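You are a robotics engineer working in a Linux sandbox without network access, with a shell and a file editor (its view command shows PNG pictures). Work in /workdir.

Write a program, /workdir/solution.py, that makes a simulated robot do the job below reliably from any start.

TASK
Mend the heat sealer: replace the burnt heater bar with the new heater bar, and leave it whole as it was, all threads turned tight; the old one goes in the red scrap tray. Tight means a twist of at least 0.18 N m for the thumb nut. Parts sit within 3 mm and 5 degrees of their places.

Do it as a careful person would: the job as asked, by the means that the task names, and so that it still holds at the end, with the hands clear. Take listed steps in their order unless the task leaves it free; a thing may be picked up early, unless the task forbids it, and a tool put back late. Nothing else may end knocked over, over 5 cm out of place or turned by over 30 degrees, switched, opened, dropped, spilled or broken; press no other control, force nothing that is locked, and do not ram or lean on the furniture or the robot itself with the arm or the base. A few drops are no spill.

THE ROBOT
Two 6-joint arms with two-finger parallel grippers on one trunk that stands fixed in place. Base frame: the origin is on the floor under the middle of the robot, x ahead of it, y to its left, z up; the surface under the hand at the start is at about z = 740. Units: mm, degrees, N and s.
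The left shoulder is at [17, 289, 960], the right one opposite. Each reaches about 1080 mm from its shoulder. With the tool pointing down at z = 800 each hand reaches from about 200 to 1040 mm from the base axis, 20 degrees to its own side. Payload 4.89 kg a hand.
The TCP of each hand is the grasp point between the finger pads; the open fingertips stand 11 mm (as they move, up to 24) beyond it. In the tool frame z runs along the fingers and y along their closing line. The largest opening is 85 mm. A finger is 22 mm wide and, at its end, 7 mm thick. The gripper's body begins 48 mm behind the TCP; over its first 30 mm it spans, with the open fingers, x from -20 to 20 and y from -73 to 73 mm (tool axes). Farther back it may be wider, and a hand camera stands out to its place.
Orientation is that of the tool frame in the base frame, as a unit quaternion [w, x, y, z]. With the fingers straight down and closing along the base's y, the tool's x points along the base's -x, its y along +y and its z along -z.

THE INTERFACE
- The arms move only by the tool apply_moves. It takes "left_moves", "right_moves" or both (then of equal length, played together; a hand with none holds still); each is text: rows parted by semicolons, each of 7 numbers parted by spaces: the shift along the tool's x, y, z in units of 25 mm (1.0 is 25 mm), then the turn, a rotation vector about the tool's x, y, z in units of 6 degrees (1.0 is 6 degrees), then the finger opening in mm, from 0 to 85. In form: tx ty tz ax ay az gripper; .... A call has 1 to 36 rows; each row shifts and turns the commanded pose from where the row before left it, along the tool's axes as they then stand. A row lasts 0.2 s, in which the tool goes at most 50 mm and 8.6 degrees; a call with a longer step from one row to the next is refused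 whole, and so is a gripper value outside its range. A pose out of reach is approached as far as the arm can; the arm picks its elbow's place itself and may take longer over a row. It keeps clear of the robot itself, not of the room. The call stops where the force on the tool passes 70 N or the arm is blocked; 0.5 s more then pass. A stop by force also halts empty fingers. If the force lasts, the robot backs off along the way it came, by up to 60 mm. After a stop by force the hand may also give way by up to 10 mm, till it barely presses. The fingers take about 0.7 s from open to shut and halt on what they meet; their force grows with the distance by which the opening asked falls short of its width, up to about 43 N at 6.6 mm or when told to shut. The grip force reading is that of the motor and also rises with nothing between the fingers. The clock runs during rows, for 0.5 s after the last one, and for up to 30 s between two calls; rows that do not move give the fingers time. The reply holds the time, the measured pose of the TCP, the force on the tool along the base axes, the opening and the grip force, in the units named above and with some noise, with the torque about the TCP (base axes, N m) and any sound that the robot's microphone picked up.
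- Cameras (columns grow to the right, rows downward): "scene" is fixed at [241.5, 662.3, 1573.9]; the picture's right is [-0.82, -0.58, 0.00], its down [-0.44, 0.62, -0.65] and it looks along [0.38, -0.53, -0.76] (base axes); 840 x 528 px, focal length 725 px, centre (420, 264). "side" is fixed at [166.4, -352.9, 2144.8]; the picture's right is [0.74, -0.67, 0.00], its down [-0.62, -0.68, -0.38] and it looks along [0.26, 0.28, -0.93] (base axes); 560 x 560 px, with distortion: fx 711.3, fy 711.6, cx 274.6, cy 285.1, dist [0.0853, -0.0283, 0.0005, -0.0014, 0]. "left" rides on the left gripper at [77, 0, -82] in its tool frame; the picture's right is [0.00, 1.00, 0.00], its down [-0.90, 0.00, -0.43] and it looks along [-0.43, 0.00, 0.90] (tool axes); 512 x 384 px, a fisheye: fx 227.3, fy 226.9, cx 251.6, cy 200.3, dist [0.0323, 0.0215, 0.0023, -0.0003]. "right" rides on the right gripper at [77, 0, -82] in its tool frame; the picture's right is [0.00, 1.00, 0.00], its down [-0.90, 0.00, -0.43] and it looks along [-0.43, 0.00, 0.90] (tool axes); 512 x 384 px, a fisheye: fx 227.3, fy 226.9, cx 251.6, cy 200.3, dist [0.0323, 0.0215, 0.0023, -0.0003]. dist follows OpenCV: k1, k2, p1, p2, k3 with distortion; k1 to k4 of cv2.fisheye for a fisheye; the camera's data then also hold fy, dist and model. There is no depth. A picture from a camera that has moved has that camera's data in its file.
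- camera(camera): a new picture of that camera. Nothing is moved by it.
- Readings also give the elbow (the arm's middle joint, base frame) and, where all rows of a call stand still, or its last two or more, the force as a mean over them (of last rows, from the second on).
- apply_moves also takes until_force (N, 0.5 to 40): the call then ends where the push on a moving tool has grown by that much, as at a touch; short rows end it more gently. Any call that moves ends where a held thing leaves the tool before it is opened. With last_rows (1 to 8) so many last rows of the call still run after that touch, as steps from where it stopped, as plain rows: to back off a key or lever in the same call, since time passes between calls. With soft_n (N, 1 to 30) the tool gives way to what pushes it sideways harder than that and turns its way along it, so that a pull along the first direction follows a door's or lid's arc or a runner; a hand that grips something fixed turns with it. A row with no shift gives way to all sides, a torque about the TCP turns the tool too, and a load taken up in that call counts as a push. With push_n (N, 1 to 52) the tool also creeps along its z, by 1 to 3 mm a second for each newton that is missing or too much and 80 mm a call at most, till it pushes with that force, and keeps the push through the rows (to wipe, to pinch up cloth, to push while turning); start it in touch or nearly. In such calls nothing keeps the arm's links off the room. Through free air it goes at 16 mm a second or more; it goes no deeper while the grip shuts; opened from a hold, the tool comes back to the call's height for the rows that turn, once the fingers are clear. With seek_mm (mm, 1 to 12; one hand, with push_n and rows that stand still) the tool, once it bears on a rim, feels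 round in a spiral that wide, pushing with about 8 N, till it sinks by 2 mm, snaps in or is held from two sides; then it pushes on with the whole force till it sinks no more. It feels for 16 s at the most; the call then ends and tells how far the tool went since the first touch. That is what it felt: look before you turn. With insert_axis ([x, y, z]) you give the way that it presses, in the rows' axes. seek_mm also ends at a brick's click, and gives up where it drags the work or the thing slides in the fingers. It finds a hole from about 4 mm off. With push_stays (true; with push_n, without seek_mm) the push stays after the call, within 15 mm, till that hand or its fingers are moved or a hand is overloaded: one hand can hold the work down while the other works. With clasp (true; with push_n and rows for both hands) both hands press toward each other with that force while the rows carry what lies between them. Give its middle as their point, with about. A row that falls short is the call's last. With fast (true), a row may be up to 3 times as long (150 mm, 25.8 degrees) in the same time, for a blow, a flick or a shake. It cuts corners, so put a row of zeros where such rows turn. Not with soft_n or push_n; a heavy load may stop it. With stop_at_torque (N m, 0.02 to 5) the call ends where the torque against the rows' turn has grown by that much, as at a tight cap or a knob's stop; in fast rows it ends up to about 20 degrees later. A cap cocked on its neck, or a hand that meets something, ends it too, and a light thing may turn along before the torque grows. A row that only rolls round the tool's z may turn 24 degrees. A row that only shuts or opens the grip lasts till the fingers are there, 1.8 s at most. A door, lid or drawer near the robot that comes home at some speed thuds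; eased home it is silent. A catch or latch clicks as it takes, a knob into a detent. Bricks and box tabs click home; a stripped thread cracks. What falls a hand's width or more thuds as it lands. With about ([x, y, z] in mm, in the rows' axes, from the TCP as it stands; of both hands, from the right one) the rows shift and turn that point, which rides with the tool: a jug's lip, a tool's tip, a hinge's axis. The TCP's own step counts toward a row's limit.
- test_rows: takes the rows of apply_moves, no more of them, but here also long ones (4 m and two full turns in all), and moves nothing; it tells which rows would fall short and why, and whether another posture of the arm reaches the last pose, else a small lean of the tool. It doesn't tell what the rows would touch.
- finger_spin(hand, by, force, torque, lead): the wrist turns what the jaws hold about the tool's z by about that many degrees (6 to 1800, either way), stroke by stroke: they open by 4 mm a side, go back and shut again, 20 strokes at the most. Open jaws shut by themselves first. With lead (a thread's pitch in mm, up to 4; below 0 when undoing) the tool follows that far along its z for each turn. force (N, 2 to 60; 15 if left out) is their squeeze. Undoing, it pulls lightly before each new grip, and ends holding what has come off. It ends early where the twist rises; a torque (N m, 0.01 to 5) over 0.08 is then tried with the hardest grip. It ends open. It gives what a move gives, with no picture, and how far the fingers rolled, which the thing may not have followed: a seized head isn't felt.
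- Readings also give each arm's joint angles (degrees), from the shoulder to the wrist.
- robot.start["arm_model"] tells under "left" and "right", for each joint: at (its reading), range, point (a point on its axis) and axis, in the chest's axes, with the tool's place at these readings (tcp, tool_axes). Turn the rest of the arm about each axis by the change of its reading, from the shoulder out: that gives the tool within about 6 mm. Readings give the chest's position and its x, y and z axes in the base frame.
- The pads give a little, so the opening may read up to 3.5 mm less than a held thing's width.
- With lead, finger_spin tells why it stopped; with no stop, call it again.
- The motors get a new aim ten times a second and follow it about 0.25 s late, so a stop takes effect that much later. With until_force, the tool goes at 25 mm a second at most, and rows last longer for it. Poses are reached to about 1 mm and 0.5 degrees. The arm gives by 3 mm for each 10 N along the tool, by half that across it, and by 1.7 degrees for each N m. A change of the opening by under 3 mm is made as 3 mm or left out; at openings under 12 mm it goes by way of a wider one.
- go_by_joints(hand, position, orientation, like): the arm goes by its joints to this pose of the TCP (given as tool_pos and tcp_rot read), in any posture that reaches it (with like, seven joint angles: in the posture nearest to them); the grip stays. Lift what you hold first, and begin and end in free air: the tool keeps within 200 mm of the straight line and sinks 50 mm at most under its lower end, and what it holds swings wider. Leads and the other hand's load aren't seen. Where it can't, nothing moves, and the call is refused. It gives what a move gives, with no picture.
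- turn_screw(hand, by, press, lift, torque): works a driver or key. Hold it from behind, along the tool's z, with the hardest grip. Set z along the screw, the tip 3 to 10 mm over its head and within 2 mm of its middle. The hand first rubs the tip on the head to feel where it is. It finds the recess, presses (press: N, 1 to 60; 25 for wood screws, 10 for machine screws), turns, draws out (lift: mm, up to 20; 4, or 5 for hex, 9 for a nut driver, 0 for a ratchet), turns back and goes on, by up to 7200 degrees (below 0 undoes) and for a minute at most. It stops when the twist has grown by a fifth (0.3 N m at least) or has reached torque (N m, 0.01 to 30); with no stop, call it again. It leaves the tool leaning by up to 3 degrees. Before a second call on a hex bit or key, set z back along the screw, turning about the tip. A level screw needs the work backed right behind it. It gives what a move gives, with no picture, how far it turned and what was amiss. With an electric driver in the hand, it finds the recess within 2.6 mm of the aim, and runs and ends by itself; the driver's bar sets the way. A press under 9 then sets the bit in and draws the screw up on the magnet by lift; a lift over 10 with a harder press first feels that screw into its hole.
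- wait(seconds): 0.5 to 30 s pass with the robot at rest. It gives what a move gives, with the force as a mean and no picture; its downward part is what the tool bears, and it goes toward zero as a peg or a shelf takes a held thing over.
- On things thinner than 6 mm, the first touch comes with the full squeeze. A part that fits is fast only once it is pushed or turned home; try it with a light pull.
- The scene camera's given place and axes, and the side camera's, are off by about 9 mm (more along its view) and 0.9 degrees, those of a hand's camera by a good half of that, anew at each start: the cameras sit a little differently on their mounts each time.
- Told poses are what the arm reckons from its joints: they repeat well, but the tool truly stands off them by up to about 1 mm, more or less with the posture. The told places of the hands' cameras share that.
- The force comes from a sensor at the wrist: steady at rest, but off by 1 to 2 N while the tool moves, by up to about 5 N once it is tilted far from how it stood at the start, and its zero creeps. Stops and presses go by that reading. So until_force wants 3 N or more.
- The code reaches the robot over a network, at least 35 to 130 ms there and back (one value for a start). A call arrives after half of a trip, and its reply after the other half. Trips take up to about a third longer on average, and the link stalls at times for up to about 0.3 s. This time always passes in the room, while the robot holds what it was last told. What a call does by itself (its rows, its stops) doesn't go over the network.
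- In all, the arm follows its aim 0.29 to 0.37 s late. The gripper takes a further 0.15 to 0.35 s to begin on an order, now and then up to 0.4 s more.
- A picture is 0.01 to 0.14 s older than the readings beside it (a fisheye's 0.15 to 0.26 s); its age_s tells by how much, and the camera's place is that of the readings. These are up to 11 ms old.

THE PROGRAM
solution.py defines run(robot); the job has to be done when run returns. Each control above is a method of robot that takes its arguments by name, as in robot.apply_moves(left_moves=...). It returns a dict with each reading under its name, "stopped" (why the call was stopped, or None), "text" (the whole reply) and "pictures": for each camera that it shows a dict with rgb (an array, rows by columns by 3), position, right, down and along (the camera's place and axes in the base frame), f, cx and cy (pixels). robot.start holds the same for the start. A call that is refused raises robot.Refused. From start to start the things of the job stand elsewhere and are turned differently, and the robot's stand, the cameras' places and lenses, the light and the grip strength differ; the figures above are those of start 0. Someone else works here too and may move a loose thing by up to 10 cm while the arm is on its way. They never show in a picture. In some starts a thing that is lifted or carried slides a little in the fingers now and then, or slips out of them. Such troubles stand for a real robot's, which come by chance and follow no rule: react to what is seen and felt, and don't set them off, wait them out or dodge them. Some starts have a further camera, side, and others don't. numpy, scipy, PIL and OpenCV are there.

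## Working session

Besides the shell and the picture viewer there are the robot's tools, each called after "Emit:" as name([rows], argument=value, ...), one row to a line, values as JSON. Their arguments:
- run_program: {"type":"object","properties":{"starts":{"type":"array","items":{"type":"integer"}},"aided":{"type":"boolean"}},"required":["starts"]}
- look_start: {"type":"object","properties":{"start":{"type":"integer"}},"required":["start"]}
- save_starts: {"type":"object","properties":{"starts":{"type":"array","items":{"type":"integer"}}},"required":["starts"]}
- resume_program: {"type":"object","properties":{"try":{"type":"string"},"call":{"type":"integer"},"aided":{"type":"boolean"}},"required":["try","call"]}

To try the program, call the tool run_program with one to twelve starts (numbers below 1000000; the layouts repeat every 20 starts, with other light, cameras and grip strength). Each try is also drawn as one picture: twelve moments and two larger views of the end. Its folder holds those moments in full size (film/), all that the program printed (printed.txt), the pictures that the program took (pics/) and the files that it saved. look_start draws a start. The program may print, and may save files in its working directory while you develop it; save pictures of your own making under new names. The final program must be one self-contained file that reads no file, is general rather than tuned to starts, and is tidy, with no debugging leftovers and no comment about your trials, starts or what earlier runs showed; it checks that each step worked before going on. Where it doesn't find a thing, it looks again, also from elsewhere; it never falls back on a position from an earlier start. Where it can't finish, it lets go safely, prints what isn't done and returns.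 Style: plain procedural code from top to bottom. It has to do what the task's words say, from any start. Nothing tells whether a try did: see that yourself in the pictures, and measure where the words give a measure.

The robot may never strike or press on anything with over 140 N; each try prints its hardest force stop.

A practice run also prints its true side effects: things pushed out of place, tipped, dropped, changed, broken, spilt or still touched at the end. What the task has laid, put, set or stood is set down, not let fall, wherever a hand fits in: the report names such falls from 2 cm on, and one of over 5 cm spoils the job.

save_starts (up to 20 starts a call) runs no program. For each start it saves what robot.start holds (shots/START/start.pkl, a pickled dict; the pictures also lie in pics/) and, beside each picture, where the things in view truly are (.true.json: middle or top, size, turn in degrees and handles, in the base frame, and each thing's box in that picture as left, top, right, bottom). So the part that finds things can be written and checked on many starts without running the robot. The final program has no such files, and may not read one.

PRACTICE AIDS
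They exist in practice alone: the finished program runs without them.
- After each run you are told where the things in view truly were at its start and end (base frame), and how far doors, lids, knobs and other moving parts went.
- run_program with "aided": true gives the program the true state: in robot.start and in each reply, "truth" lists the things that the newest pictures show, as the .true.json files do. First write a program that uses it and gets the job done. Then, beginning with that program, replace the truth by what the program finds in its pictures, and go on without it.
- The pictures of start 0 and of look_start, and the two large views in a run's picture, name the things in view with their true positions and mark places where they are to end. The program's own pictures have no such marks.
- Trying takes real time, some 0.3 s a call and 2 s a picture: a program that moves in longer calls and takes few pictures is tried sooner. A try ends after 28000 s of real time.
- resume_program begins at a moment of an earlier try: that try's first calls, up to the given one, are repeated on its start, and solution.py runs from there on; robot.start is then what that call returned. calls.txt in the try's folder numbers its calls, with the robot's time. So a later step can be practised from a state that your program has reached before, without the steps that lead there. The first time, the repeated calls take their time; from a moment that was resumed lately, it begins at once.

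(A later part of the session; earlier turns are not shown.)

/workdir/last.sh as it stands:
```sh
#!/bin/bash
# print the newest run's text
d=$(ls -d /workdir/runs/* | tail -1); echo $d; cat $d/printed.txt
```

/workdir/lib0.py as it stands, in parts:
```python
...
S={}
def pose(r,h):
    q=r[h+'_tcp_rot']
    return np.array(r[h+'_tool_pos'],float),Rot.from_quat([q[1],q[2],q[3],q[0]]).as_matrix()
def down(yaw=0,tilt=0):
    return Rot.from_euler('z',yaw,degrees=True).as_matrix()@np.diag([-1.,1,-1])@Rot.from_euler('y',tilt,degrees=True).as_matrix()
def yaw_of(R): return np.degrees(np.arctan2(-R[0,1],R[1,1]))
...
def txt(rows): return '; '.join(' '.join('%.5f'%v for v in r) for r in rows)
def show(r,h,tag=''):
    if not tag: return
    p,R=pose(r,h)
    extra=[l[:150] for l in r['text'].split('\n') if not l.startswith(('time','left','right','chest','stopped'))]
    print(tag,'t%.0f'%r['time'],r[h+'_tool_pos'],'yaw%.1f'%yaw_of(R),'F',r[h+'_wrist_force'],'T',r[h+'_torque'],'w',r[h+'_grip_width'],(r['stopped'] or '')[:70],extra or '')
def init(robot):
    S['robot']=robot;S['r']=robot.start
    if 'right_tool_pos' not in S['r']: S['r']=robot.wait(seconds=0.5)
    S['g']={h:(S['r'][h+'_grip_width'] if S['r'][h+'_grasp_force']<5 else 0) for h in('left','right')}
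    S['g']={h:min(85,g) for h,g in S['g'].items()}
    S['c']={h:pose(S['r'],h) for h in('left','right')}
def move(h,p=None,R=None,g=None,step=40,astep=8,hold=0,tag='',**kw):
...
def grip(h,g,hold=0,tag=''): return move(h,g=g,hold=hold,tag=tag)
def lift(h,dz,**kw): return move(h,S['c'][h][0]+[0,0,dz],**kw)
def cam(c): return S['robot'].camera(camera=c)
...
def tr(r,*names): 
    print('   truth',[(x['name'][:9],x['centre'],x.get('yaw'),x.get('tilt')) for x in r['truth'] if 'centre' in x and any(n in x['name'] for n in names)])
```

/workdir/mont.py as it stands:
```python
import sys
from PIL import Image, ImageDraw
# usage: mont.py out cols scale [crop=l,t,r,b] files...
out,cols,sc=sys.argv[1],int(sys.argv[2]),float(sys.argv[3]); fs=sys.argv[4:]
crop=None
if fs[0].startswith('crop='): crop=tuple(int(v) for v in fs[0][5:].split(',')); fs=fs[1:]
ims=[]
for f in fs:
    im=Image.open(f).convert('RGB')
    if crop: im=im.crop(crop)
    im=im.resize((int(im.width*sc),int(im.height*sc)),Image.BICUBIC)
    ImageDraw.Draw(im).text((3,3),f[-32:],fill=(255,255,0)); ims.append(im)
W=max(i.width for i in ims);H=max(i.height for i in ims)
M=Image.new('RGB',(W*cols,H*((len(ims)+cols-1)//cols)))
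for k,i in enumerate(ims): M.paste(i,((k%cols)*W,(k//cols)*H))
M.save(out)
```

View /workdir/tmp/m.png

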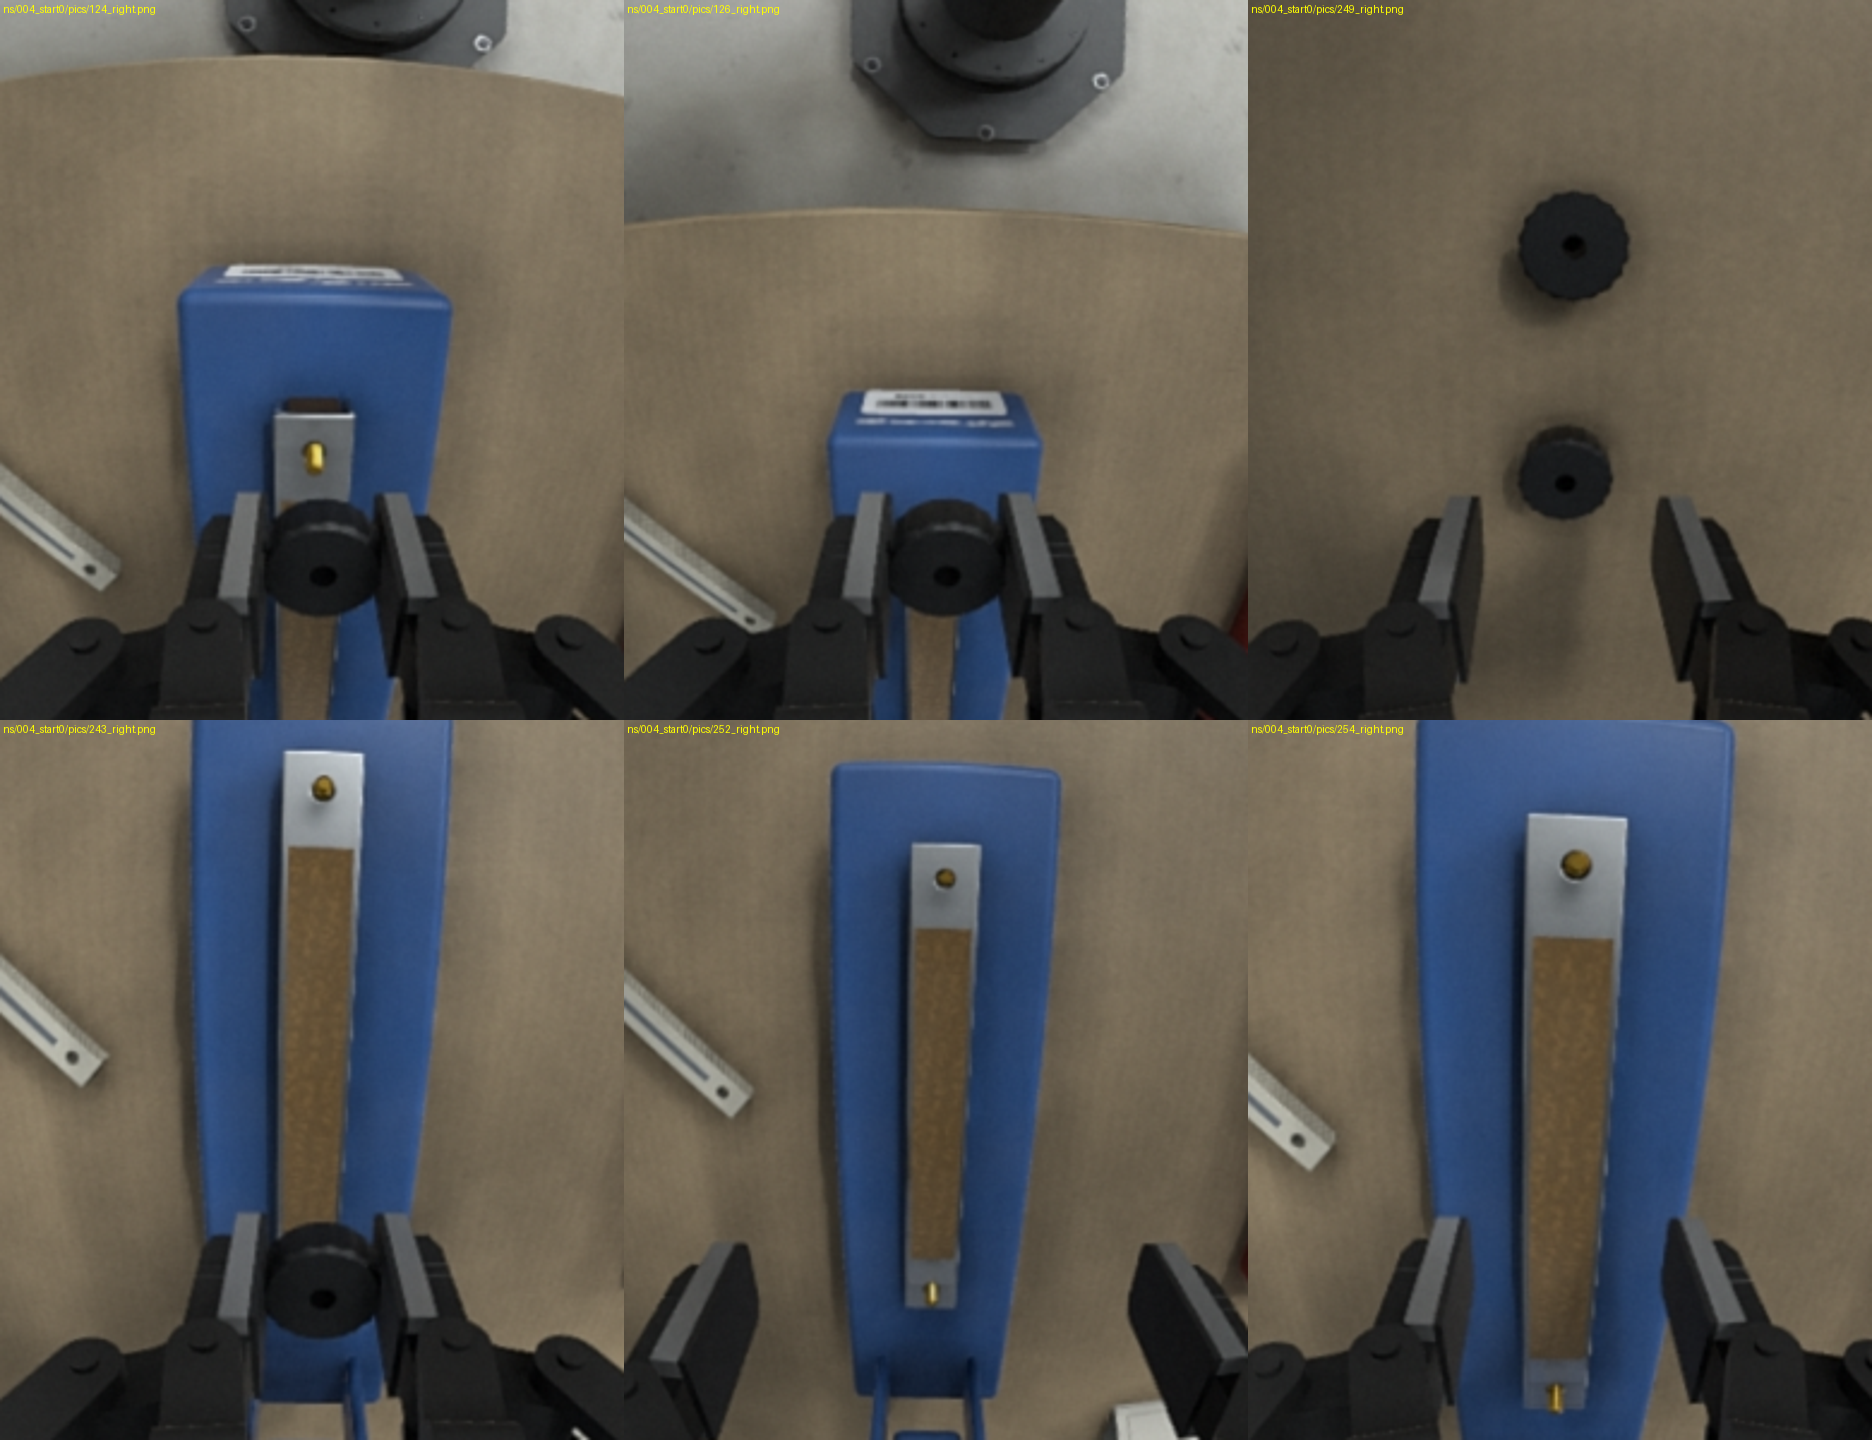

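```bash
cd /workdir; cat >> lib0.py <<'EOF'
def raw(h,rows,tag='',**kw):
    S['r']=S['robot'].apply_moves(**{h+'_moves':txt(rows)},**kw);show(S['r'],h,tag);return S['r']
def goto(h,p,R,g=None,tol=0.35,atol=0.2,n=5,tag=''):
    p=np.array(p,float)
    move(h,p,R,g)
    for i in range(n):
        pm,Rm=pose(S['r'],h)
        e=np.linalg.norm(pm-p);a=np.degrees(np.linalg.norm(Rot.from_matrix(Rm.T@R).as_rotvec()))
        if e<tol and a<atol: break
        k=1 if (e>1.2 or a>0.5) else 0.6
        S['c'][h]=(p+k*(pm-p),R@Rot.from_rotvec(k*Rot.from_matrix(R.T@Rm).as_rotvec()).as_matrix()); move(h,p,R)
    show(S['r'],h,tag and tag+' n%d'%i)
EOF
cat > main0.py <<'EOF'
def run(robot):
    init(robot)
    h='right'; c=np.array([530,-100.])
    goto(h,[530,-100,900],down(0),g=45,tag='top')
    raw(h,[[0,0,0.004,0,0,0,45]]*36,'tiny z 3.6mm')
    raw(h,[[0,0,0.0014,0,0,0,45]]*36,'tiny z 1.26mm')
    raw(h,[[0,0,0.02,0,0,2,45]]*5+[[0,0,0.02,0,0,-2,45]]*5,'roll z 5mm')
    raw(h,[[0,0,0.004,0,0,2,45]]*5+[[0,0,0.004,0,0,-2,45]]*5,'roll z 1mm')
    raw(h,[[0,0,0,0,0,0.004,45]]*36,'tiny roll .86')
    S['c'][h]=pose(S['r'],h)
    goto(h,[530,-100.5,850],down(0),tag='above')
    lift(h,-27.5,tag='down'); cam(h)
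    grip(h,10,tag='grip'); cam(h)
    lift(h,25,step=3,tag='lift'); tr(cam(h),'cover','bar')
    lift(h,60); cam(h)
    goto(h,[700,-330,900],down(0));cam(h)
    goto(h,[700,-330,780],down(0))
    lift(h,-20,step=1,until_force=4,tag='set')
    grip(h,45); lift(h,40); tr(cam(h),'cover');lift(h,100);cam(h)
    goto(h,[530,-100.5,900],down(0),g=40,tag='above');cam(h)
    goto(h,[530,-100.5,850],down(0),tag='above');cam(h)
    lift(h,-27.5,tag='down'); cam(h)
    grip(h,5,tag='grip'); cam(h)
    lift(h,30,step=3,tag='lift'); tr(cam(h),'cover','bar')
    lift(h,60); cam(h)
    goto(h,[540,160,900],down(0),tag='tray');cam(h)
    goto(h,[540,160,785],down(0))
    lift(h,-25,step=1,until_force=4,tag='set')
    grip(h,35); lift(h,40); tr(cam(h),'bar','tray');lift(h,100);cam(h)
    goto(h,[530,-100.5,900],down(0),g=40,tag='above');cam(h)
    goto(h,[530,-100.5,850],down(0),tag='above');cam(h)
    lift(h,50)
    goto(h,[484,-267,900],down(45),tag='new');cam(h)
    goto(h,[484,-267,800],down(45),tag='new');cam(h)
    lift(h,-33.5);cam(h);grip(h,5,tag='grip');cam(h)
    lift(h,130);tr(cam(h),'bar')
    goto(h,[530,-100.5,900],down(0),tag='above');cam(h)
    goto(h,[530,-100.5,853],down(0),tag='above');tr(cam(h),'bar')
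EOF
cat lib0.py main0.py > solution.py
```

```text
(no output)
```

Emit:
resume_program(try="runs/004_start0", call=213, aided=true)

```text
start 0: the program ran to its end; ended at 515 s after 134 calls; force stops 0; side effects: repair bar is still touched; picture: runs/005_start0/film.png
truly, at the start (base frame, mm): new heater bar middle [484.0, -267.0, 746.0], turned 135.0 degrees; jaw cover middle [530.0, -100.0, 803.0], turned -90.0 degrees; thumb nut middle [445.0, -100.0, 818.0], turned -90.0 degrees; thumb nut middle [615.0, -100.0, 818.0], turned -90.0 degrees; red scrap tray top [540.0, 160.0, 744.0], turned -90.0 degrees; heat sealer arm middle [776.0, -100.0, 986.0], turned to 120.0 degrees (shut 0.0, open 120.0); red scrap tray middle [540.0, 160.0, 755.0], turned -90.0 degrees; returned heat sealer middle [558.0, -100.0, 801.0], turned -90.0 degrees; leaflet middle [881.0, 263.0, 873.0], turned -87.0 degrees
truly, at the end (base frame, mm): new heater bar middle [530.0, -99.0, 833.0], turned 90.0 degrees; jaw cover middle [700.0, -330.0, 747.0], turned -90.0 degrees; thumb nut middle [563.0, -419.0, 748.0], turned -109.0 degrees; thumb nut middle [626.0, -418.0, 748.0], turned -94.0 degrees; burnt heater bar middle [540.0, 160.0, 750.0], turned -90.0 degrees; red scrap tray top [540.0, 160.0, 744.0], turned -90.0 degrees; returned heat sealer middle [558.0, -100.0, 801.0], turned -90.0 degrees; heat sealer arm middle [776.0, -99.0, 986.0], turned to 120.0 degrees (shut 0.0, open 120.0); red scrap tray middle [540.0, 160.0, 755.0], turned -90.0 degrees
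truly, parts that move: heat sealer arm turns from 0 (shut) to 120 (open) degrees: 120 at the start, 120 to 120 on the way, 120 at the end
.4, -0.1, 0.0] T [-0.01, -0.06, 0.02] w 45.1  
grip t402 [530.1, -100.6, 822.4] yaw-0.1 F [-0.6, 0.1, 0.1] T [-0.02, -0.1, 0.01] w 22.9  
lift t405 [530.2, -100.7, 847.4] yaw-0.1 F [0.1, 0.4, -1.6] T [-0.08, 0.02, -0.02] w 22.9  
   truth [('new heate', [484.0, -267.0, 746.0], 135.0, 0), ('jaw cover', [530.0, -100.0, 828.0], -90.0, 1), ('burnt hea', [530.0, -100.0, 802.0], -90.0, 0)]
set t424 [700.0, -330.3, 765.8] yaw0.2 F [1.1, -0.3, -0.2] T [0.03, 0.06, 0.01] w 22.9 stopped in row 17 (right hand): the force on the tool changed by as mu 
   truth [('jaw cover', [700.0, -330.0, 747.0], -90.0, 0)]
above n4 t435 [530.3, -99.9, 900.2] yaw-0.1 F [0.7, 0.4, -0.4] T [-0.08, 0.1, -0.01] w 40.0  
above n4 t441 [529.4, -100.6, 850.4] yaw-0.1 F [0.4, 0.0, -0.6] T [-0.01, 0.05, 0.0] w 40.0  
down t442 [529.9, -100.2, 822.7] yaw-0.1 F [-0.1, -0.3, 0.0] T [0.03, -0.03, 0.02] w 40.0  
grip t444 [529.8, -100.3, 822.4] yaw-0.1 F [0.1, -0.1, 0.4] T [0.01, -0.08, 0.01] w 15.9  
lift t447 [529.8, -100.4, 852.2] yaw-0.1 F [-0.6, 0.3, -1.0] T [-0.05, -0.09, -0.01] w 15.9  
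   truth [('new heate', [484.0, -267.0, 746.0], 135.0, 0), ('jaw cover', [700.0, -330.0, 747.0], -90.0, 0), ('burnt hea', [530.0, -100.0, 832.0], -90.0, 0)]
tray n4 t455 [540.0, 159.5, 899.8] yaw-0.0 F [-0.3, 0.1, -1.1] T [-0.05, -0.05, 0.01] w 15.9  
set t466 [539.9, 159.3, 770.2] yaw-0.0 F [0.1, -0.2, 0.5] T [0.0, 0.14, 0.02] w 15.9 stopped in row 18 (right hand): the force on the tool changed by as mu 
   truth [('new heate', [484.0, -267.0, 746.0], 135.0, 0), ('burnt hea', [540.0, 160.0, 750.0], -90.0, 0), ('red scrap', [540.0, 160.0, 755.0], -90.0, 0)]
above n4 t476 [529.8, -100.6, 900.7] yaw-0.0 F [-0.2, 0.6, 0.3] T [-0.11, -0.03, 0.0] w 40.0  
above n4 t483 [529.4, -101.0, 850.2] yaw-0.0 F [0.0, 0.4, -0.6] T [-0.07, 0.0, 0.02] w 40.0  
new n4 t491 [484.0, -267.1, 900.3] yaw44.9 F [0.6, -0.2, -0.7] T [0.0, 0.08, -0.01] w 40.0  
new n4 t497 [484.1, -267.3, 800.1] yaw45.0 F [0.3, 0.3, 0.0] T [-0.07, 0.04, 0.0] w 40.0  
grip t500 [483.9, -267.2, 766.8] yaw44.9 F [0.2, 0.1, -0.5] T [-0.03, 0.01, 0.0] w 15.9  
   truth [('new heate', [484.0, -267.0, 876.0], 135.0, 0), ('burnt hea', [540.0, 160.0, 750.0], -90.0, 0)]
above n4 t509 [530.5, -100.4, 899.8] yaw-0.2 F [-0.4, -0.3, -1.2] T [0.02, -0.07, 0.01] w 15.9  
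above n4 t515 [529.4, -100.2, 853.4] yaw-0.2 F [0.0, 0.8, -1.2] T [-0.13, 0.0, 0.02] w 15.9  
   truth [('new heate', [530.0, -99.0, 833.0], 90.0, 0), ('burnt hea', [540.0, 160.0, 750.0], -90.0, 0)]
```

```bash
cd /workdir; ./last.sh | head -12 | cut -c1-160; ls $(ls -d runs/* | tail -1)/pics | grep png | tr '\n' ' '
```

```text
/workdir/runs/005_start0
top n4 t364 [529.6, -99.5, 899.9] yaw-0.1 F [0.0, -0.3, -1.0] T [0.01, -0.01, 0.0] w 45.1  
tiny z 3.6mm t372 [529.6, -99.4, 896.1] yaw-0.1 F [0.3, -0.3, -0.7] T [0.02, 0.04, 0.01] w 45.1  
tiny z 1.26mm t380 [529.7, -99.4, 896.1] yaw-0.1 F [0.3, -0.4, -1.1] T [0.04, 0.04, 0.0] w 45.1  
roll z 5mm t382 [529.9, -99.5, 891.4] yaw-0.0 F [-0.3, -0.1, -0.5] T [0.01, -0.05, 0.02] w 45.1  
roll z 1mm t385 [529.8, -99.3, 890.4] yaw-0.0 F [0.5, 0.0, -0.3] T [-0.01, 0.06, 0.02] w 45.1  
tiny roll .86 t393 [529.8, -99.4, 890.5] yaw-0.6 F [0.3, 0.2, -0.2] T [-0.05, 0.05, 0.02] w 45.1  
above n4 t399 [529.9, -100.8, 849.8] yaw-0.1 F [0.5, 0.3, 0.0] T [-0.06, 0.06, 0.03] w 45.1  
down t400 [530.2, -100.6, 822.3] yaw-0.1 F [-0.4, -0.1, 0.0] T [-0.01, -0.06, 0.02] w 45.1  
grip t402 [530.1, -100.6, 822.4] yaw-0.1 F [-0.6, 0.1, 0.1] T [-0.02, -0.1, 0.01] w 22.9  
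lift t405 [530.2, -100.7, 847.4] yaw-0.1 F [0.1, 0.4, -1.6] T [-0.08, 0.02, -0.02] w 22.9  
   truth [('new heate', [484.0, -267.0, 746.0], 135.0, 0), ('jaw cover', [530.0, -100.0, 828.0], -90.0, 1), ('burnt hea', [530.0, -100.0, 802.0], -90.0, 0)]
276_right.png 278_right.png 280_right.png 282_right.png 289_right.png 300_right.png 302_right.png 309_right.png 316_right.png 318_right.png 320_right.png 323_right.png 325_right.png 332_right.png 342_right.png 344_right.png 352_right.png 359_right.png 367_right.png 375_right.png 377_right.png 379_right.png 381_right.png 388_right.png 395_right.png 
```

```bash
cd /workdir; P=runs/005_start0/pics; python3 mont.py tmp/m.png 5 2.2 crop=176,10,336,384 $P/278_right.png $P/280_right.png $P/282_right.png $P/300_right.png $P/316_right.png $P/323_right.png $P/359_right.png $P/375_right.png $P/388_right.png $P/395_right.png
```

```text
(no output)
```

View /workdir/tmp/m.png

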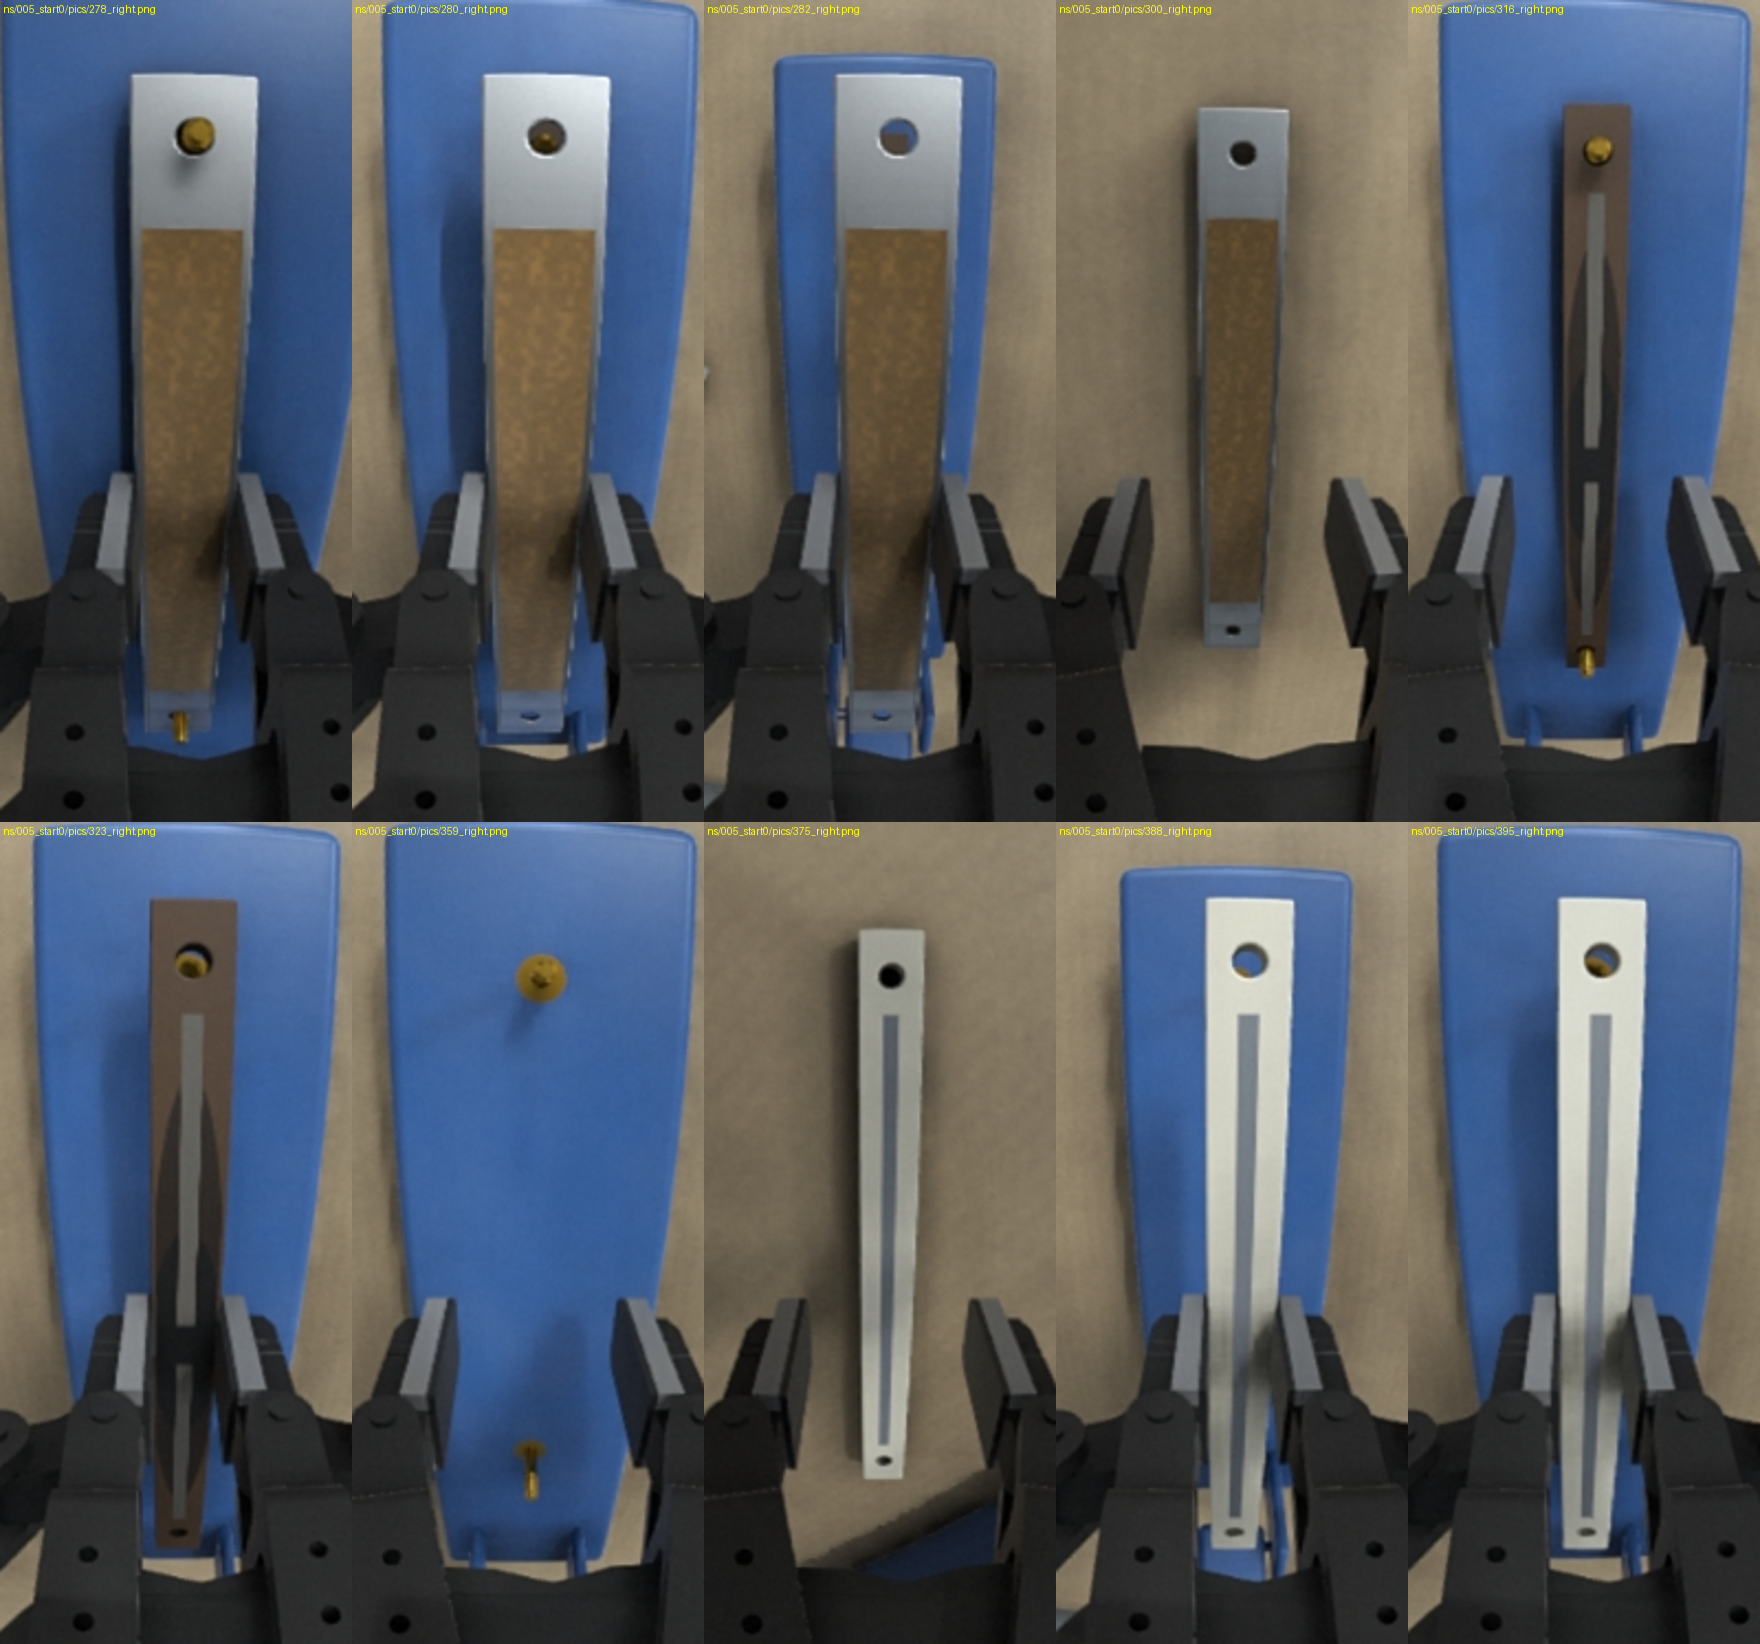

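```bash
cd /workdir; tail -2 runs/005_start0/calls.txt; cat > main0.py <<'EOF'
def run(robot):
    init(robot)
    h='right'
    for dx,dy,dyaw in [(0,0,0),(0,-1,0),(0,-2,0),(0,1,0),(1,-.5,0),(2,-.5,0),(-1,-.5,0),(-2,-.5,0),(0,-.5,.7),(0,-.5,-.7),(0,-.5,1.3),(0,-3,0),(0,2,0),(3,-0.5,0)]:
        goto(h,[530+dx,-100+dy,848],down(dyaw),n=2)
        p=S['r']['right_tool_pos'];yw=yaw_of(pose(S['r'],h)[1])
        r=lift(h,-30,step=1,until_force=5)
        print((dx,dy,dyaw),p,'%.2f'%yw,'->',r['right_tool_pos'],r['right_wrist_force'],r['right_torque'],(r['stopped'] or '')[:18])
        tr(cam(h),'new')
        move(h,[530+dx,-100+dy,850],step=4)
EOF
cat lib0.py main0.py > solution.py
```

```text
346 514.8 s apply_moves
347 514.9 s camera
```

Emit:
resume_program(try="runs/005_start0", call=346, aided=true)

```text
start 0: the program ran to its end; ended at 622 s after 82 calls; force stops 0; side effects: repair bar is still touched; picture: runs/006_start0/film.png
truly, at the start (base frame, mm): new heater bar middle [484.0, -267.0, 746.0], turned 135.0 degrees; jaw cover middle [530.0, -100.0, 803.0], turned -90.0 degrees; thumb nut middle [445.0, -100.0, 818.0], turned -90.0 degrees; thumb nut middle [615.0, -100.0, 818.0], turned -90.0 degrees; red scrap tray top [540.0, 160.0, 744.0], turned -90.0 degrees; heat sealer arm middle [776.0, -100.0, 986.0], turned to 120.0 degrees (shut 0.0, open 120.0); red scrap tray middle [540.0, 160.0, 755.0], turned -90.0 degrees; returned heat sealer middle [558.0, -100.0, 801.0], turned -90.0 degrees; leaflet middle [881.0, 263.0, 873.0], turned -87.0 degrees
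truly, at the end (base frame, mm): new heater bar middle [534.0, -100.0, 829.0], turned 90.0 degrees; jaw cover middle [700.0, -330.0, 747.0], turned -90.0 degrees; thumb nut middle [563.0, -419.0, 748.0], turned -109.0 degrees; thumb nut middle [626.0, -418.0, 748.0], turned -94.0 degrees; burnt heater bar middle [540.0, 160.0, 750.0], turned -90.0 degrees; red scrap tray top [540.0, 160.0, 744.0], turned -90.0 degrees; returned heat sealer middle [558.0, -100.0, 801.0], turned -90.0 degrees; heat sealer arm middle [776.0, -99.0, 986.0], turned to 120.0 degrees (shut 0.0, open 120.0); red scrap tray middle [540.0, 160.0, 755.0], turned -90.0 degrees
truly, parts that move: heat sealer arm turns from 0 (shut) to 120 (open) degrees: 120 at the start, 120 to 120 on the way, 120 at the end
.0] -0.23 -> [530.6, -99.8, 822.6] [0.2, -0.2, 2.6] [-0.1, 0.36, 0.07] stopped in row 29 
   truth [('new heate', [531.0, -99.0, 802.0], 90.0, 0)]
(0, -1, 0) [530.1, -100.8, 848.0] -0.23 -> [530.2, -100.5, 834.6] [0.6, 0.4, -0.7] [-0.08, 0.09, 0.01] stopped in row 17 
   truth [('new heate', [530.0, -100.0, 814.0], 90.0, 1)]
(0, -2, 0) [530.1, -101.8, 847.2] -0.23 -> [530.3, -101.6, 846.5] [-0.3, -0.5, 0.0] [0.06, -0.18, 0.02] stopped in row 5 (
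   truth [('new heate', [531.0, -101.0, 826.0], 90.0, 0)]
(0, 1, 0) [530.3, -99.0, 848.2] 0.34 -> [530.5, -99.3, 835.2] [0.4, 0.4, -0.7] [-0.18, 0.02, -0.03] stopped in row 17 
   truth [('new heate', [531.0, -99.0, 815.0], 90.0, 0)]
(1, -0.5, 0) [530.5, -100.1, 848.4] 0.23 -> [530.7, -100.0, 822.5] [-0.6, -0.5, 0.4] [0.06, -0.24, 0.0] stopped in row 29 
   truth [('new heate', [531.0, -99.0, 802.0], 90.0, 0)]
(2, -0.5, 0) [531.9, -100.2, 848.4] -0.23 -> [532.2, -100.3, 846.8] [0.6, -0.3, -0.9] [0.02, 0.0, 0.01] stopped in row 5 (
   truth [('new heate', [532.0, -100.0, 826.0], 90.0, 0)]
(-1, -0.5, 0) [529.1, -100.6, 847.7] -0.23 -> [529.2, -100.7, 822.5] [-0.5, 0.1, -0.1] [-0.04, -0.1, 0.01] stopped in row 29 
   truth [('new heate', [529.0, -100.0, 802.0], 90.0, 0)]
(-2, -0.5, 0) [528.0, -100.2, 847.9] -0.11 -> [528.1, -100.5, 846.7] [0.1, 0.1, 0.3] [-0.06, 0.05, 0.02] stopped in row 5 (
   truth [('new heate', [528.0, -100.0, 826.0], 90.0, 0)]
(0, -0.5, 0.7) [530.0, -100.5, 847.8] 0.57 -> [529.6, -100.3, 835.0] [-0.1, 0.2, 1.3] [-0.03, 0.17, 0.0] stopped in row 17 
   truth [('new heate', [530.0, -100.0, 815.0], 91.0, 1)]
(0, -0.5, -0.7) [530.7, -100.6, 848.1] -0.80 -> [530.4, -100.0, 835.9] [0.5, -0.2, 0.8] [0.01, 0.13, 0.06] stopped in row 15 
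   truth [('new heate', [531.0, -100.0, 815.0], 89.0, 0)]
(0, -0.5, 1.3) [530.5, -100.2, 848.1] 1.26 -> [530.2, -101.0, 845.5] [0.1, 0.2, -0.1] [-0.05, 0.12, 0.01] stopped in row 7 (
   truth [('new heate', [530.0, -100.0, 825.0], 91.0, 1)]
(0, -3, 0) [530.2, -102.7, 847.6] -0.23 -> [530.7, -102.7, 846.9] [-1.1, 0.5, 1.1] [-0.06, -0.22, 0.01] stopped in row 5 (
   truth [('new heate', [531.0, -102.0, 827.0], 90.0, 0)]
(0, 2, 0) [529.9, -98.1, 848.5] 0.34 -> [530.9, -98.2, 847.1] [0.1, -0.1, 1.0] [-0.01, -0.14, 0.0] stopped in row 6 (
   truth [('new heate', [531.0, -98.0, 827.0], 90.0, 0)]
(3, -0.5, 0) [533.1, -101.2, 848.0] -0.11 -> [533.4, -100.9, 847.1] [0.0, -0.5, 1.5] [-0.01, -0.16, -0.01] stopped in row 5 (
   truth [('new heate', [534.0, -100.0, 827.0], 90.0, 0)]
```

```bash
cd /workdir; ./last.sh | head -6 | cut -c1-160
```

```text
/workdir/runs/006_start0
(0, 0, 0) [530.4, -99.5, 848.0] -0.23 -> [530.6, -99.8, 822.6] [0.2, -0.2, 2.6] [-0.1, 0.36, 0.07] stopped in row 29 
   truth [('new heate', [531.0, -99.0, 802.0], 90.0, 0)]
(0, -1, 0) [530.1, -100.8, 848.0] -0.23 -> [530.2, -100.5, 834.6] [0.6, 0.4, -0.7] [-0.08, 0.09, 0.01] stopped in row 17 
   truth [('new heate', [530.0, -100.0, 814.0], 90.0, 1)]
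(0, -2, 0) [530.1, -101.8, 847.2] -0.23 -> [530.3, -101.6, 846.5] [-0.3, -0.5, 0.0] [0.06, -0.18, 0.02] stopped in row 5 (
```

```bash
cd /workdir; cat > main0.py <<'EOF'
def run(robot):
    init(robot)
    h='right'
    def rep(t,r): print('   ',t,r['right_tool_pos'],'yaw %.2f'%yaw_of(pose(r,h)[1]),r['right_wrist_force'],r['right_torque'],'t',r['time'],(r['stopped'] or '')[:100],[l[:200] for l in r['text'].split('\n') if not l.startswith(('time','left','right','chest','stopped'))])
    for mode,dx,dy,dyaw in [('firm',0,1,0),('firm',0,-.5,.7),('seek',0,1,0),('seek',0,-.5,.7),('seek',0,-.5,-.7),('seek',2.5,-.5,0),('soft',0,1,0),('soft',0,-.5,.7)]:
        S['c'][h]=pose(S['r'],h)
        goto(h,[530+dx,-100+dy,849],down(dyaw),n=2)
        print(mode,dx,dy,dyaw,S['r']['right_tool_pos'])
        r=lift(h,-30,step=1,until_force=4); rep('first',r)
        if mode=='firm': r=lift(h,-20,step=1,until_force=15)
        if mode=='seek': r=raw(h,[[0]*6+[0]]*3,push_n=10,seek_mm=3)
        if mode=='soft': r=raw(h,[[0]*6+[0]]*20,push_n=8,soft_n=1)
        rep('then',r)
        tr(cam(h),'new')
        S['c'][h]=pose(S['r'],h)
        move(h,[*S['c'][h][0][:2],850],step=4)
EOF
cat lib0.py main0.py > solution.py
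```

```text
(no output)
```

Emit:
resume_program(try="runs/005_start0", call=346, aided=true)

```text
start 0: the program ran to its end; ended at 619 s after 56 calls; force stops 0; side effects: repair bar is still touched; picture: runs/007_start0/film.png
truly, at the start (base frame, mm): new heater bar middle [484.0, -267.0, 746.0], turned 135.0 degrees; jaw cover middle [530.0, -100.0, 803.0], turned -90.0 degrees; thumb nut middle [445.0, -100.0, 818.0], turned -90.0 degrees; thumb nut middle [615.0, -100.0, 818.0], turned -90.0 degrees; red scrap tray top [540.0, 160.0, 744.0], turned -90.0 degrees; heat sealer arm middle [776.0, -100.0, 986.0], turned to 120.0 degrees (shut 0.0, open 120.0); red scrap tray middle [540.0, 160.0, 755.0], turned -90.0 degrees; returned heat sealer middle [558.0, -100.0, 801.0], turned -90.0 degrees; leaflet middle [881.0, 263.0, 873.0], turned -87.0 degrees
truly, at the end (base frame, mm): new heater bar middle [529.0, -100.0, 828.0], turned 91.0 degrees; jaw cover middle [700.0, -330.0, 747.0], turned -90.0 degrees; thumb nut middle [563.0, -419.0, 748.0], turned -109.0 degrees; thumb nut middle [626.0, -418.0, 748.0], turned -94.0 degrees; burnt heater bar middle [540.0, 160.0, 750.0], turned -90.0 degrees; red scrap tray top [540.0, 160.0, 744.0], turned -90.0 degrees; returned heat sealer middle [558.0, -100.0, 801.0], turned -90.0 degrees; red scrap tray middle [540.0, 160.0, 755.0], turned -90.0 degrees; heat sealer arm middle [776.0, -99.0, 986.0], turned to 120.0 degrees (shut 0.0, open 120.0)
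truly, parts that move: heat sealer arm turns from 0 (shut) to 120 (open) degrees: 120 at the start, 120 to 120 on the way, 120 at the end
'the right tool went since the first touch: [-0.5, -0.9, -13.4]']
   truth [('new heate', [530.0, -100.0, 802.0], 90.0, 0)]
seek 0 -0.5 0.7 [530.0, -100.7, 849.5]
    first [530.1, -100.5, 845.3] yaw 1.03 [-0.1, 0.1, 0.4] [-0.03, 0.13, 0.02] t 558.5 stopped in row 7 (right hand): the force on the tool changed by as much as was asked; the commanded  []
    then [530.0, -100.5, 821.1] yaw -0.35 [-0.3, 0.6, -1.0] [-0.07, -0.07, 0.02] t 565.6 stopped in row 3 (right hand): it sank and bears again, or is held from two sides; the commanded pos ['the right tool went since the first touch: [-0.2, 0.1, -23.1]']
   truth [('new heate', [531.0, -100.0, 802.0], 90.0, 0)]
seek 0 -0.5 -0.7 [529.8, -100.7, 849.2]
    first [530.1, -100.9, 836.9] yaw -0.34 [-0.2, 0.0, 0.1] [0.03, -0.03, 0.05] t 574.7 stopped in row 15 (right hand): the force on the tool changed by as much as was asked; the commanded []
    then [528.7, -100.6, 828.1] yaw -0.35 [-0.1, 0.0, 0.3] [-0.06, 0.03, 0.01] t 578.0 stopped in row 3 (right hand): it sank and bears again, or is held from two sides; the commanded pos ['the right tool went since the first touch: [-1.8, 0.0, -8.3]']
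   truth [('new heate', [530.0, -100.0, 809.0], 90.0, 4)]
seek 2.5 -0.5 0 [532.8, -100.8, 849.3]
    first [532.5, -100.0, 845.2] yaw 0.23 [0.4, 0.2, -0.3] [-0.04, -0.01, 0.02] t 585.0 stopped in row 7 (right hand): the force on the tool changed by as much as was asked; the commanded  []
    then [531.1, -100.4, 834.2] yaw 0.11 [-0.4, -0.4, 0.3] [0.0, -0.04, 0.01] t 589.4 stopped in row 3 (right hand): it sank and bears again, or is held from two sides; the commanded pos ['the right tool went since the first touch: [-1.7, -0.4, -11.0]']
   truth [('new heate', [531.0, -100.0, 815.0], 90.0, 0)]
soft 0 1 0 [529.8, -99.0, 848.7]
    first [530.3, -99.3, 834.4] yaw 0.11 [0.5, 0.1, 1.1] [-0.02, 0.0, 0.01] t 598.2 stopped in row 18 (right hand): the force on the tool changed by as much as was asked; the commanded []
    then [529.8, -99.6, 820.9] yaw 0.11 [-2.5, -0.7, 10.0] [-0.01, -0.07, 0.15] t 603.0  []
   truth [('new heate', [530.0, -99.0, 802.0], 90.0, 0)]
soft 0 -0.5 0.7 [529.6, -100.7, 849.0]
    first [530.2, -99.9, 834.1] yaw 0.80 [0.4, 0.2, 0.5] [0.05, 0.03, -0.16] t 612.5 stopped in row 17 (right hand): the force on the tool changed by as much as was asked; the commanded []
    then [530.1, -100.0, 834.1] yaw 0.80 [0.5, 0.3, 6.4] [0.05, -0.25, -0.27] t 617.3  []
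   truth [('new heate', [530.0, -100.0, 815.0], 91.0, 0)]
```

```bash
cd /workdir; ./last.sh | head -17 | cut -c1-300
```

```text
/workdir/runs/007_start0
firm 0 1 0 [529.7, -98.8, 848.6]
    first [529.6, -99.3, 835.9] yaw -0.11 [-0.2, -0.4, -0.9] [-0.05, -0.04, 0.05] t 521.3 stopped in row 15 (right hand): the force on the tool changed by as much as was asked; the commanded []
    then [530.3, -99.2, 829.3] yaw -0.11 [0.8, -0.5, 0.3] [-0.01, 0.0, -0.02] t 524.9 stopped in row 15 (right hand): the force on the tool changed by as much as was asked; the commanded []
   truth [('new heate', [530.0, -99.0, 809.0], 90.0, 4)]
firm 0 -0.5 0.7 [530.3, -100.0, 849.3]
    first [530.1, -100.0, 839.7] yaw 0.57 [0.3, 0.5, -0.4] [-0.1, 0.07, 0.0] t 532.9 stopped in row 12 (right hand): the force on the tool changed by as much as was asked; the commanded []
    then [530.2, -100.1, 821.9] yaw 0.58 [-1.0, 0.5, 4.1] [0.03, -0.43, 0.03] t 537.7  []
   truth [('new heate', [531.0, -100.0, 802.0], 91.0, 0)]
seek 0 1 0 [529.0, -99.1, 849.5]
    first [529.7, -99.1, 836.2] yaw -0.00 [0.3, -0.5, -0.4] [0.03, 0.0, 0.01] t 547.0 stopped in row 16 (right hand): the force on the tool changed by as much as was asked; the commanded []
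    then [529.6, -100.0, 821.8] yaw 0.11 [0.1, -0.1, 0.6] [-0.01, -0.22, 0.02] t 551.1 stopped in row 3 (right hand): it sank and bears again, or is held from two sides; the commanded pos ['the right tool went since the first touch: [-0.5, -0.9, -13.4]']
   truth [('new heate', [530.0, -100.0, 802.0], 90.0, 0)]
seek 0 -0.5 0.7 [530.0, -100.7, 849.5]
    first [530.1, -100.5, 845.3] yaw 1.03 [-0.1, 0.1, 0.4] [-0.03, 0.13, 0.02] t 558.5 stopped in row 7 (right hand): the force on the tool changed by as much as was asked; the commanded  []
    then [530.0, -100.5, 821.1] yaw -0.35 [-0.3, 0.6, -1.0] [-0.07, -0.07, 0.02] t 565.6 stopped in row 3 (right hand): it sank and bears again, or is held from two sides; the commanded pos ['the right tool went since the first touch: [-0.2, 0.1, -23.1]']
   truth [('new heate', [531.0, -100.0, 802.0], 90.0, 0)]
```

```bash
cd /workdir; cat > main0.py <<'EOF'
def run(robot):
    init(robot)
    h='right'
    def rep(t,r): print('   ',t,r['right_tool_pos'],'yaw %.2f'%yaw_of(pose(r,h)[1]),r['right_wrist_force'],r['right_torque'],'t',r['time'],(r['stopped'] or '')[:60])
    def sync(): S['c'][h]=pose(S['r'],h)
    for i in range(5):
        goto(h,[529.7,-100.2,849],down(0),n=3)
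        r=lift(h,-31,step=1,until_force=4); rep('bar',r)
        if r['right_tool_pos'][2]<824: break
        r=raw(h,[[0]*6+[0]]*3,push_n=8,seek_mm=2);rep('seek',r);sync()
        if r['right_tool_pos'][2]<824: break
        move(h,[*S['c'][h][0][:2],850],step=4)
    grip(h,35);lift(h,30);cam(h);lift(h,50);cam(h)
    goto(h,[700,-330,900],down(0),g=45,n=1);goto(h,[700,-330,800],down(0),n=2);lift(h,-33.5);grip(h,5);lift(h,130)
    goto(h,[530,-100,900],down(0),n=1)
    for dx,dy,dyaw in [(0,1,0),(0,-1.5,0),(1.3,-.3,0),(-1.8,-.3,0),(0,-.3,.8),(-.3,-.3,0)]:
        goto(h,[530+dx,-100+dy,849],down(dyaw),n=2)
        print(dx,dy,dyaw,S['r']['right_tool_pos'])
        r=lift(h,-31,step=1,until_force=4); rep('cover',r)
        if dx==-.3:break
        move(h,[*S['c'][h][0][:2],850],step=4)
    grip(h,45);lift(h,30);tr(cam(h),'cover','new');lift(h,50)
    goto(h,[563,-419,900],down(0),g=45,n=1);goto(h,[563,-419,800],down(0),n=2);cam(h);lift(h,-34);grip(h,15,tag='nut');cam(h);lift(h,130)
    goto(h,[445,-100,900],down(0),n=1)
    for dx,dy in [(0,0),(0,1),(0,-1.5),(1.3,-.3),(-1.8,-.3),(2.2,0),(-.5,-.3)]:
        goto(h,[445+dx,-100+dy,850],down(0),n=2)
        print(dx,dy,S['r']['right_tool_pos'])
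        r=lift(h,-16,step=1,until_force=4); rep('nut',r); tr(cam(h),'nut')
        if dx==-.5:break
        r=move(h,[*S['c'][h][0][:2],852],step=4);rep('up',r)
EOF
cat lib0.py main0.py > solution.py
```

```text
(no output)
```

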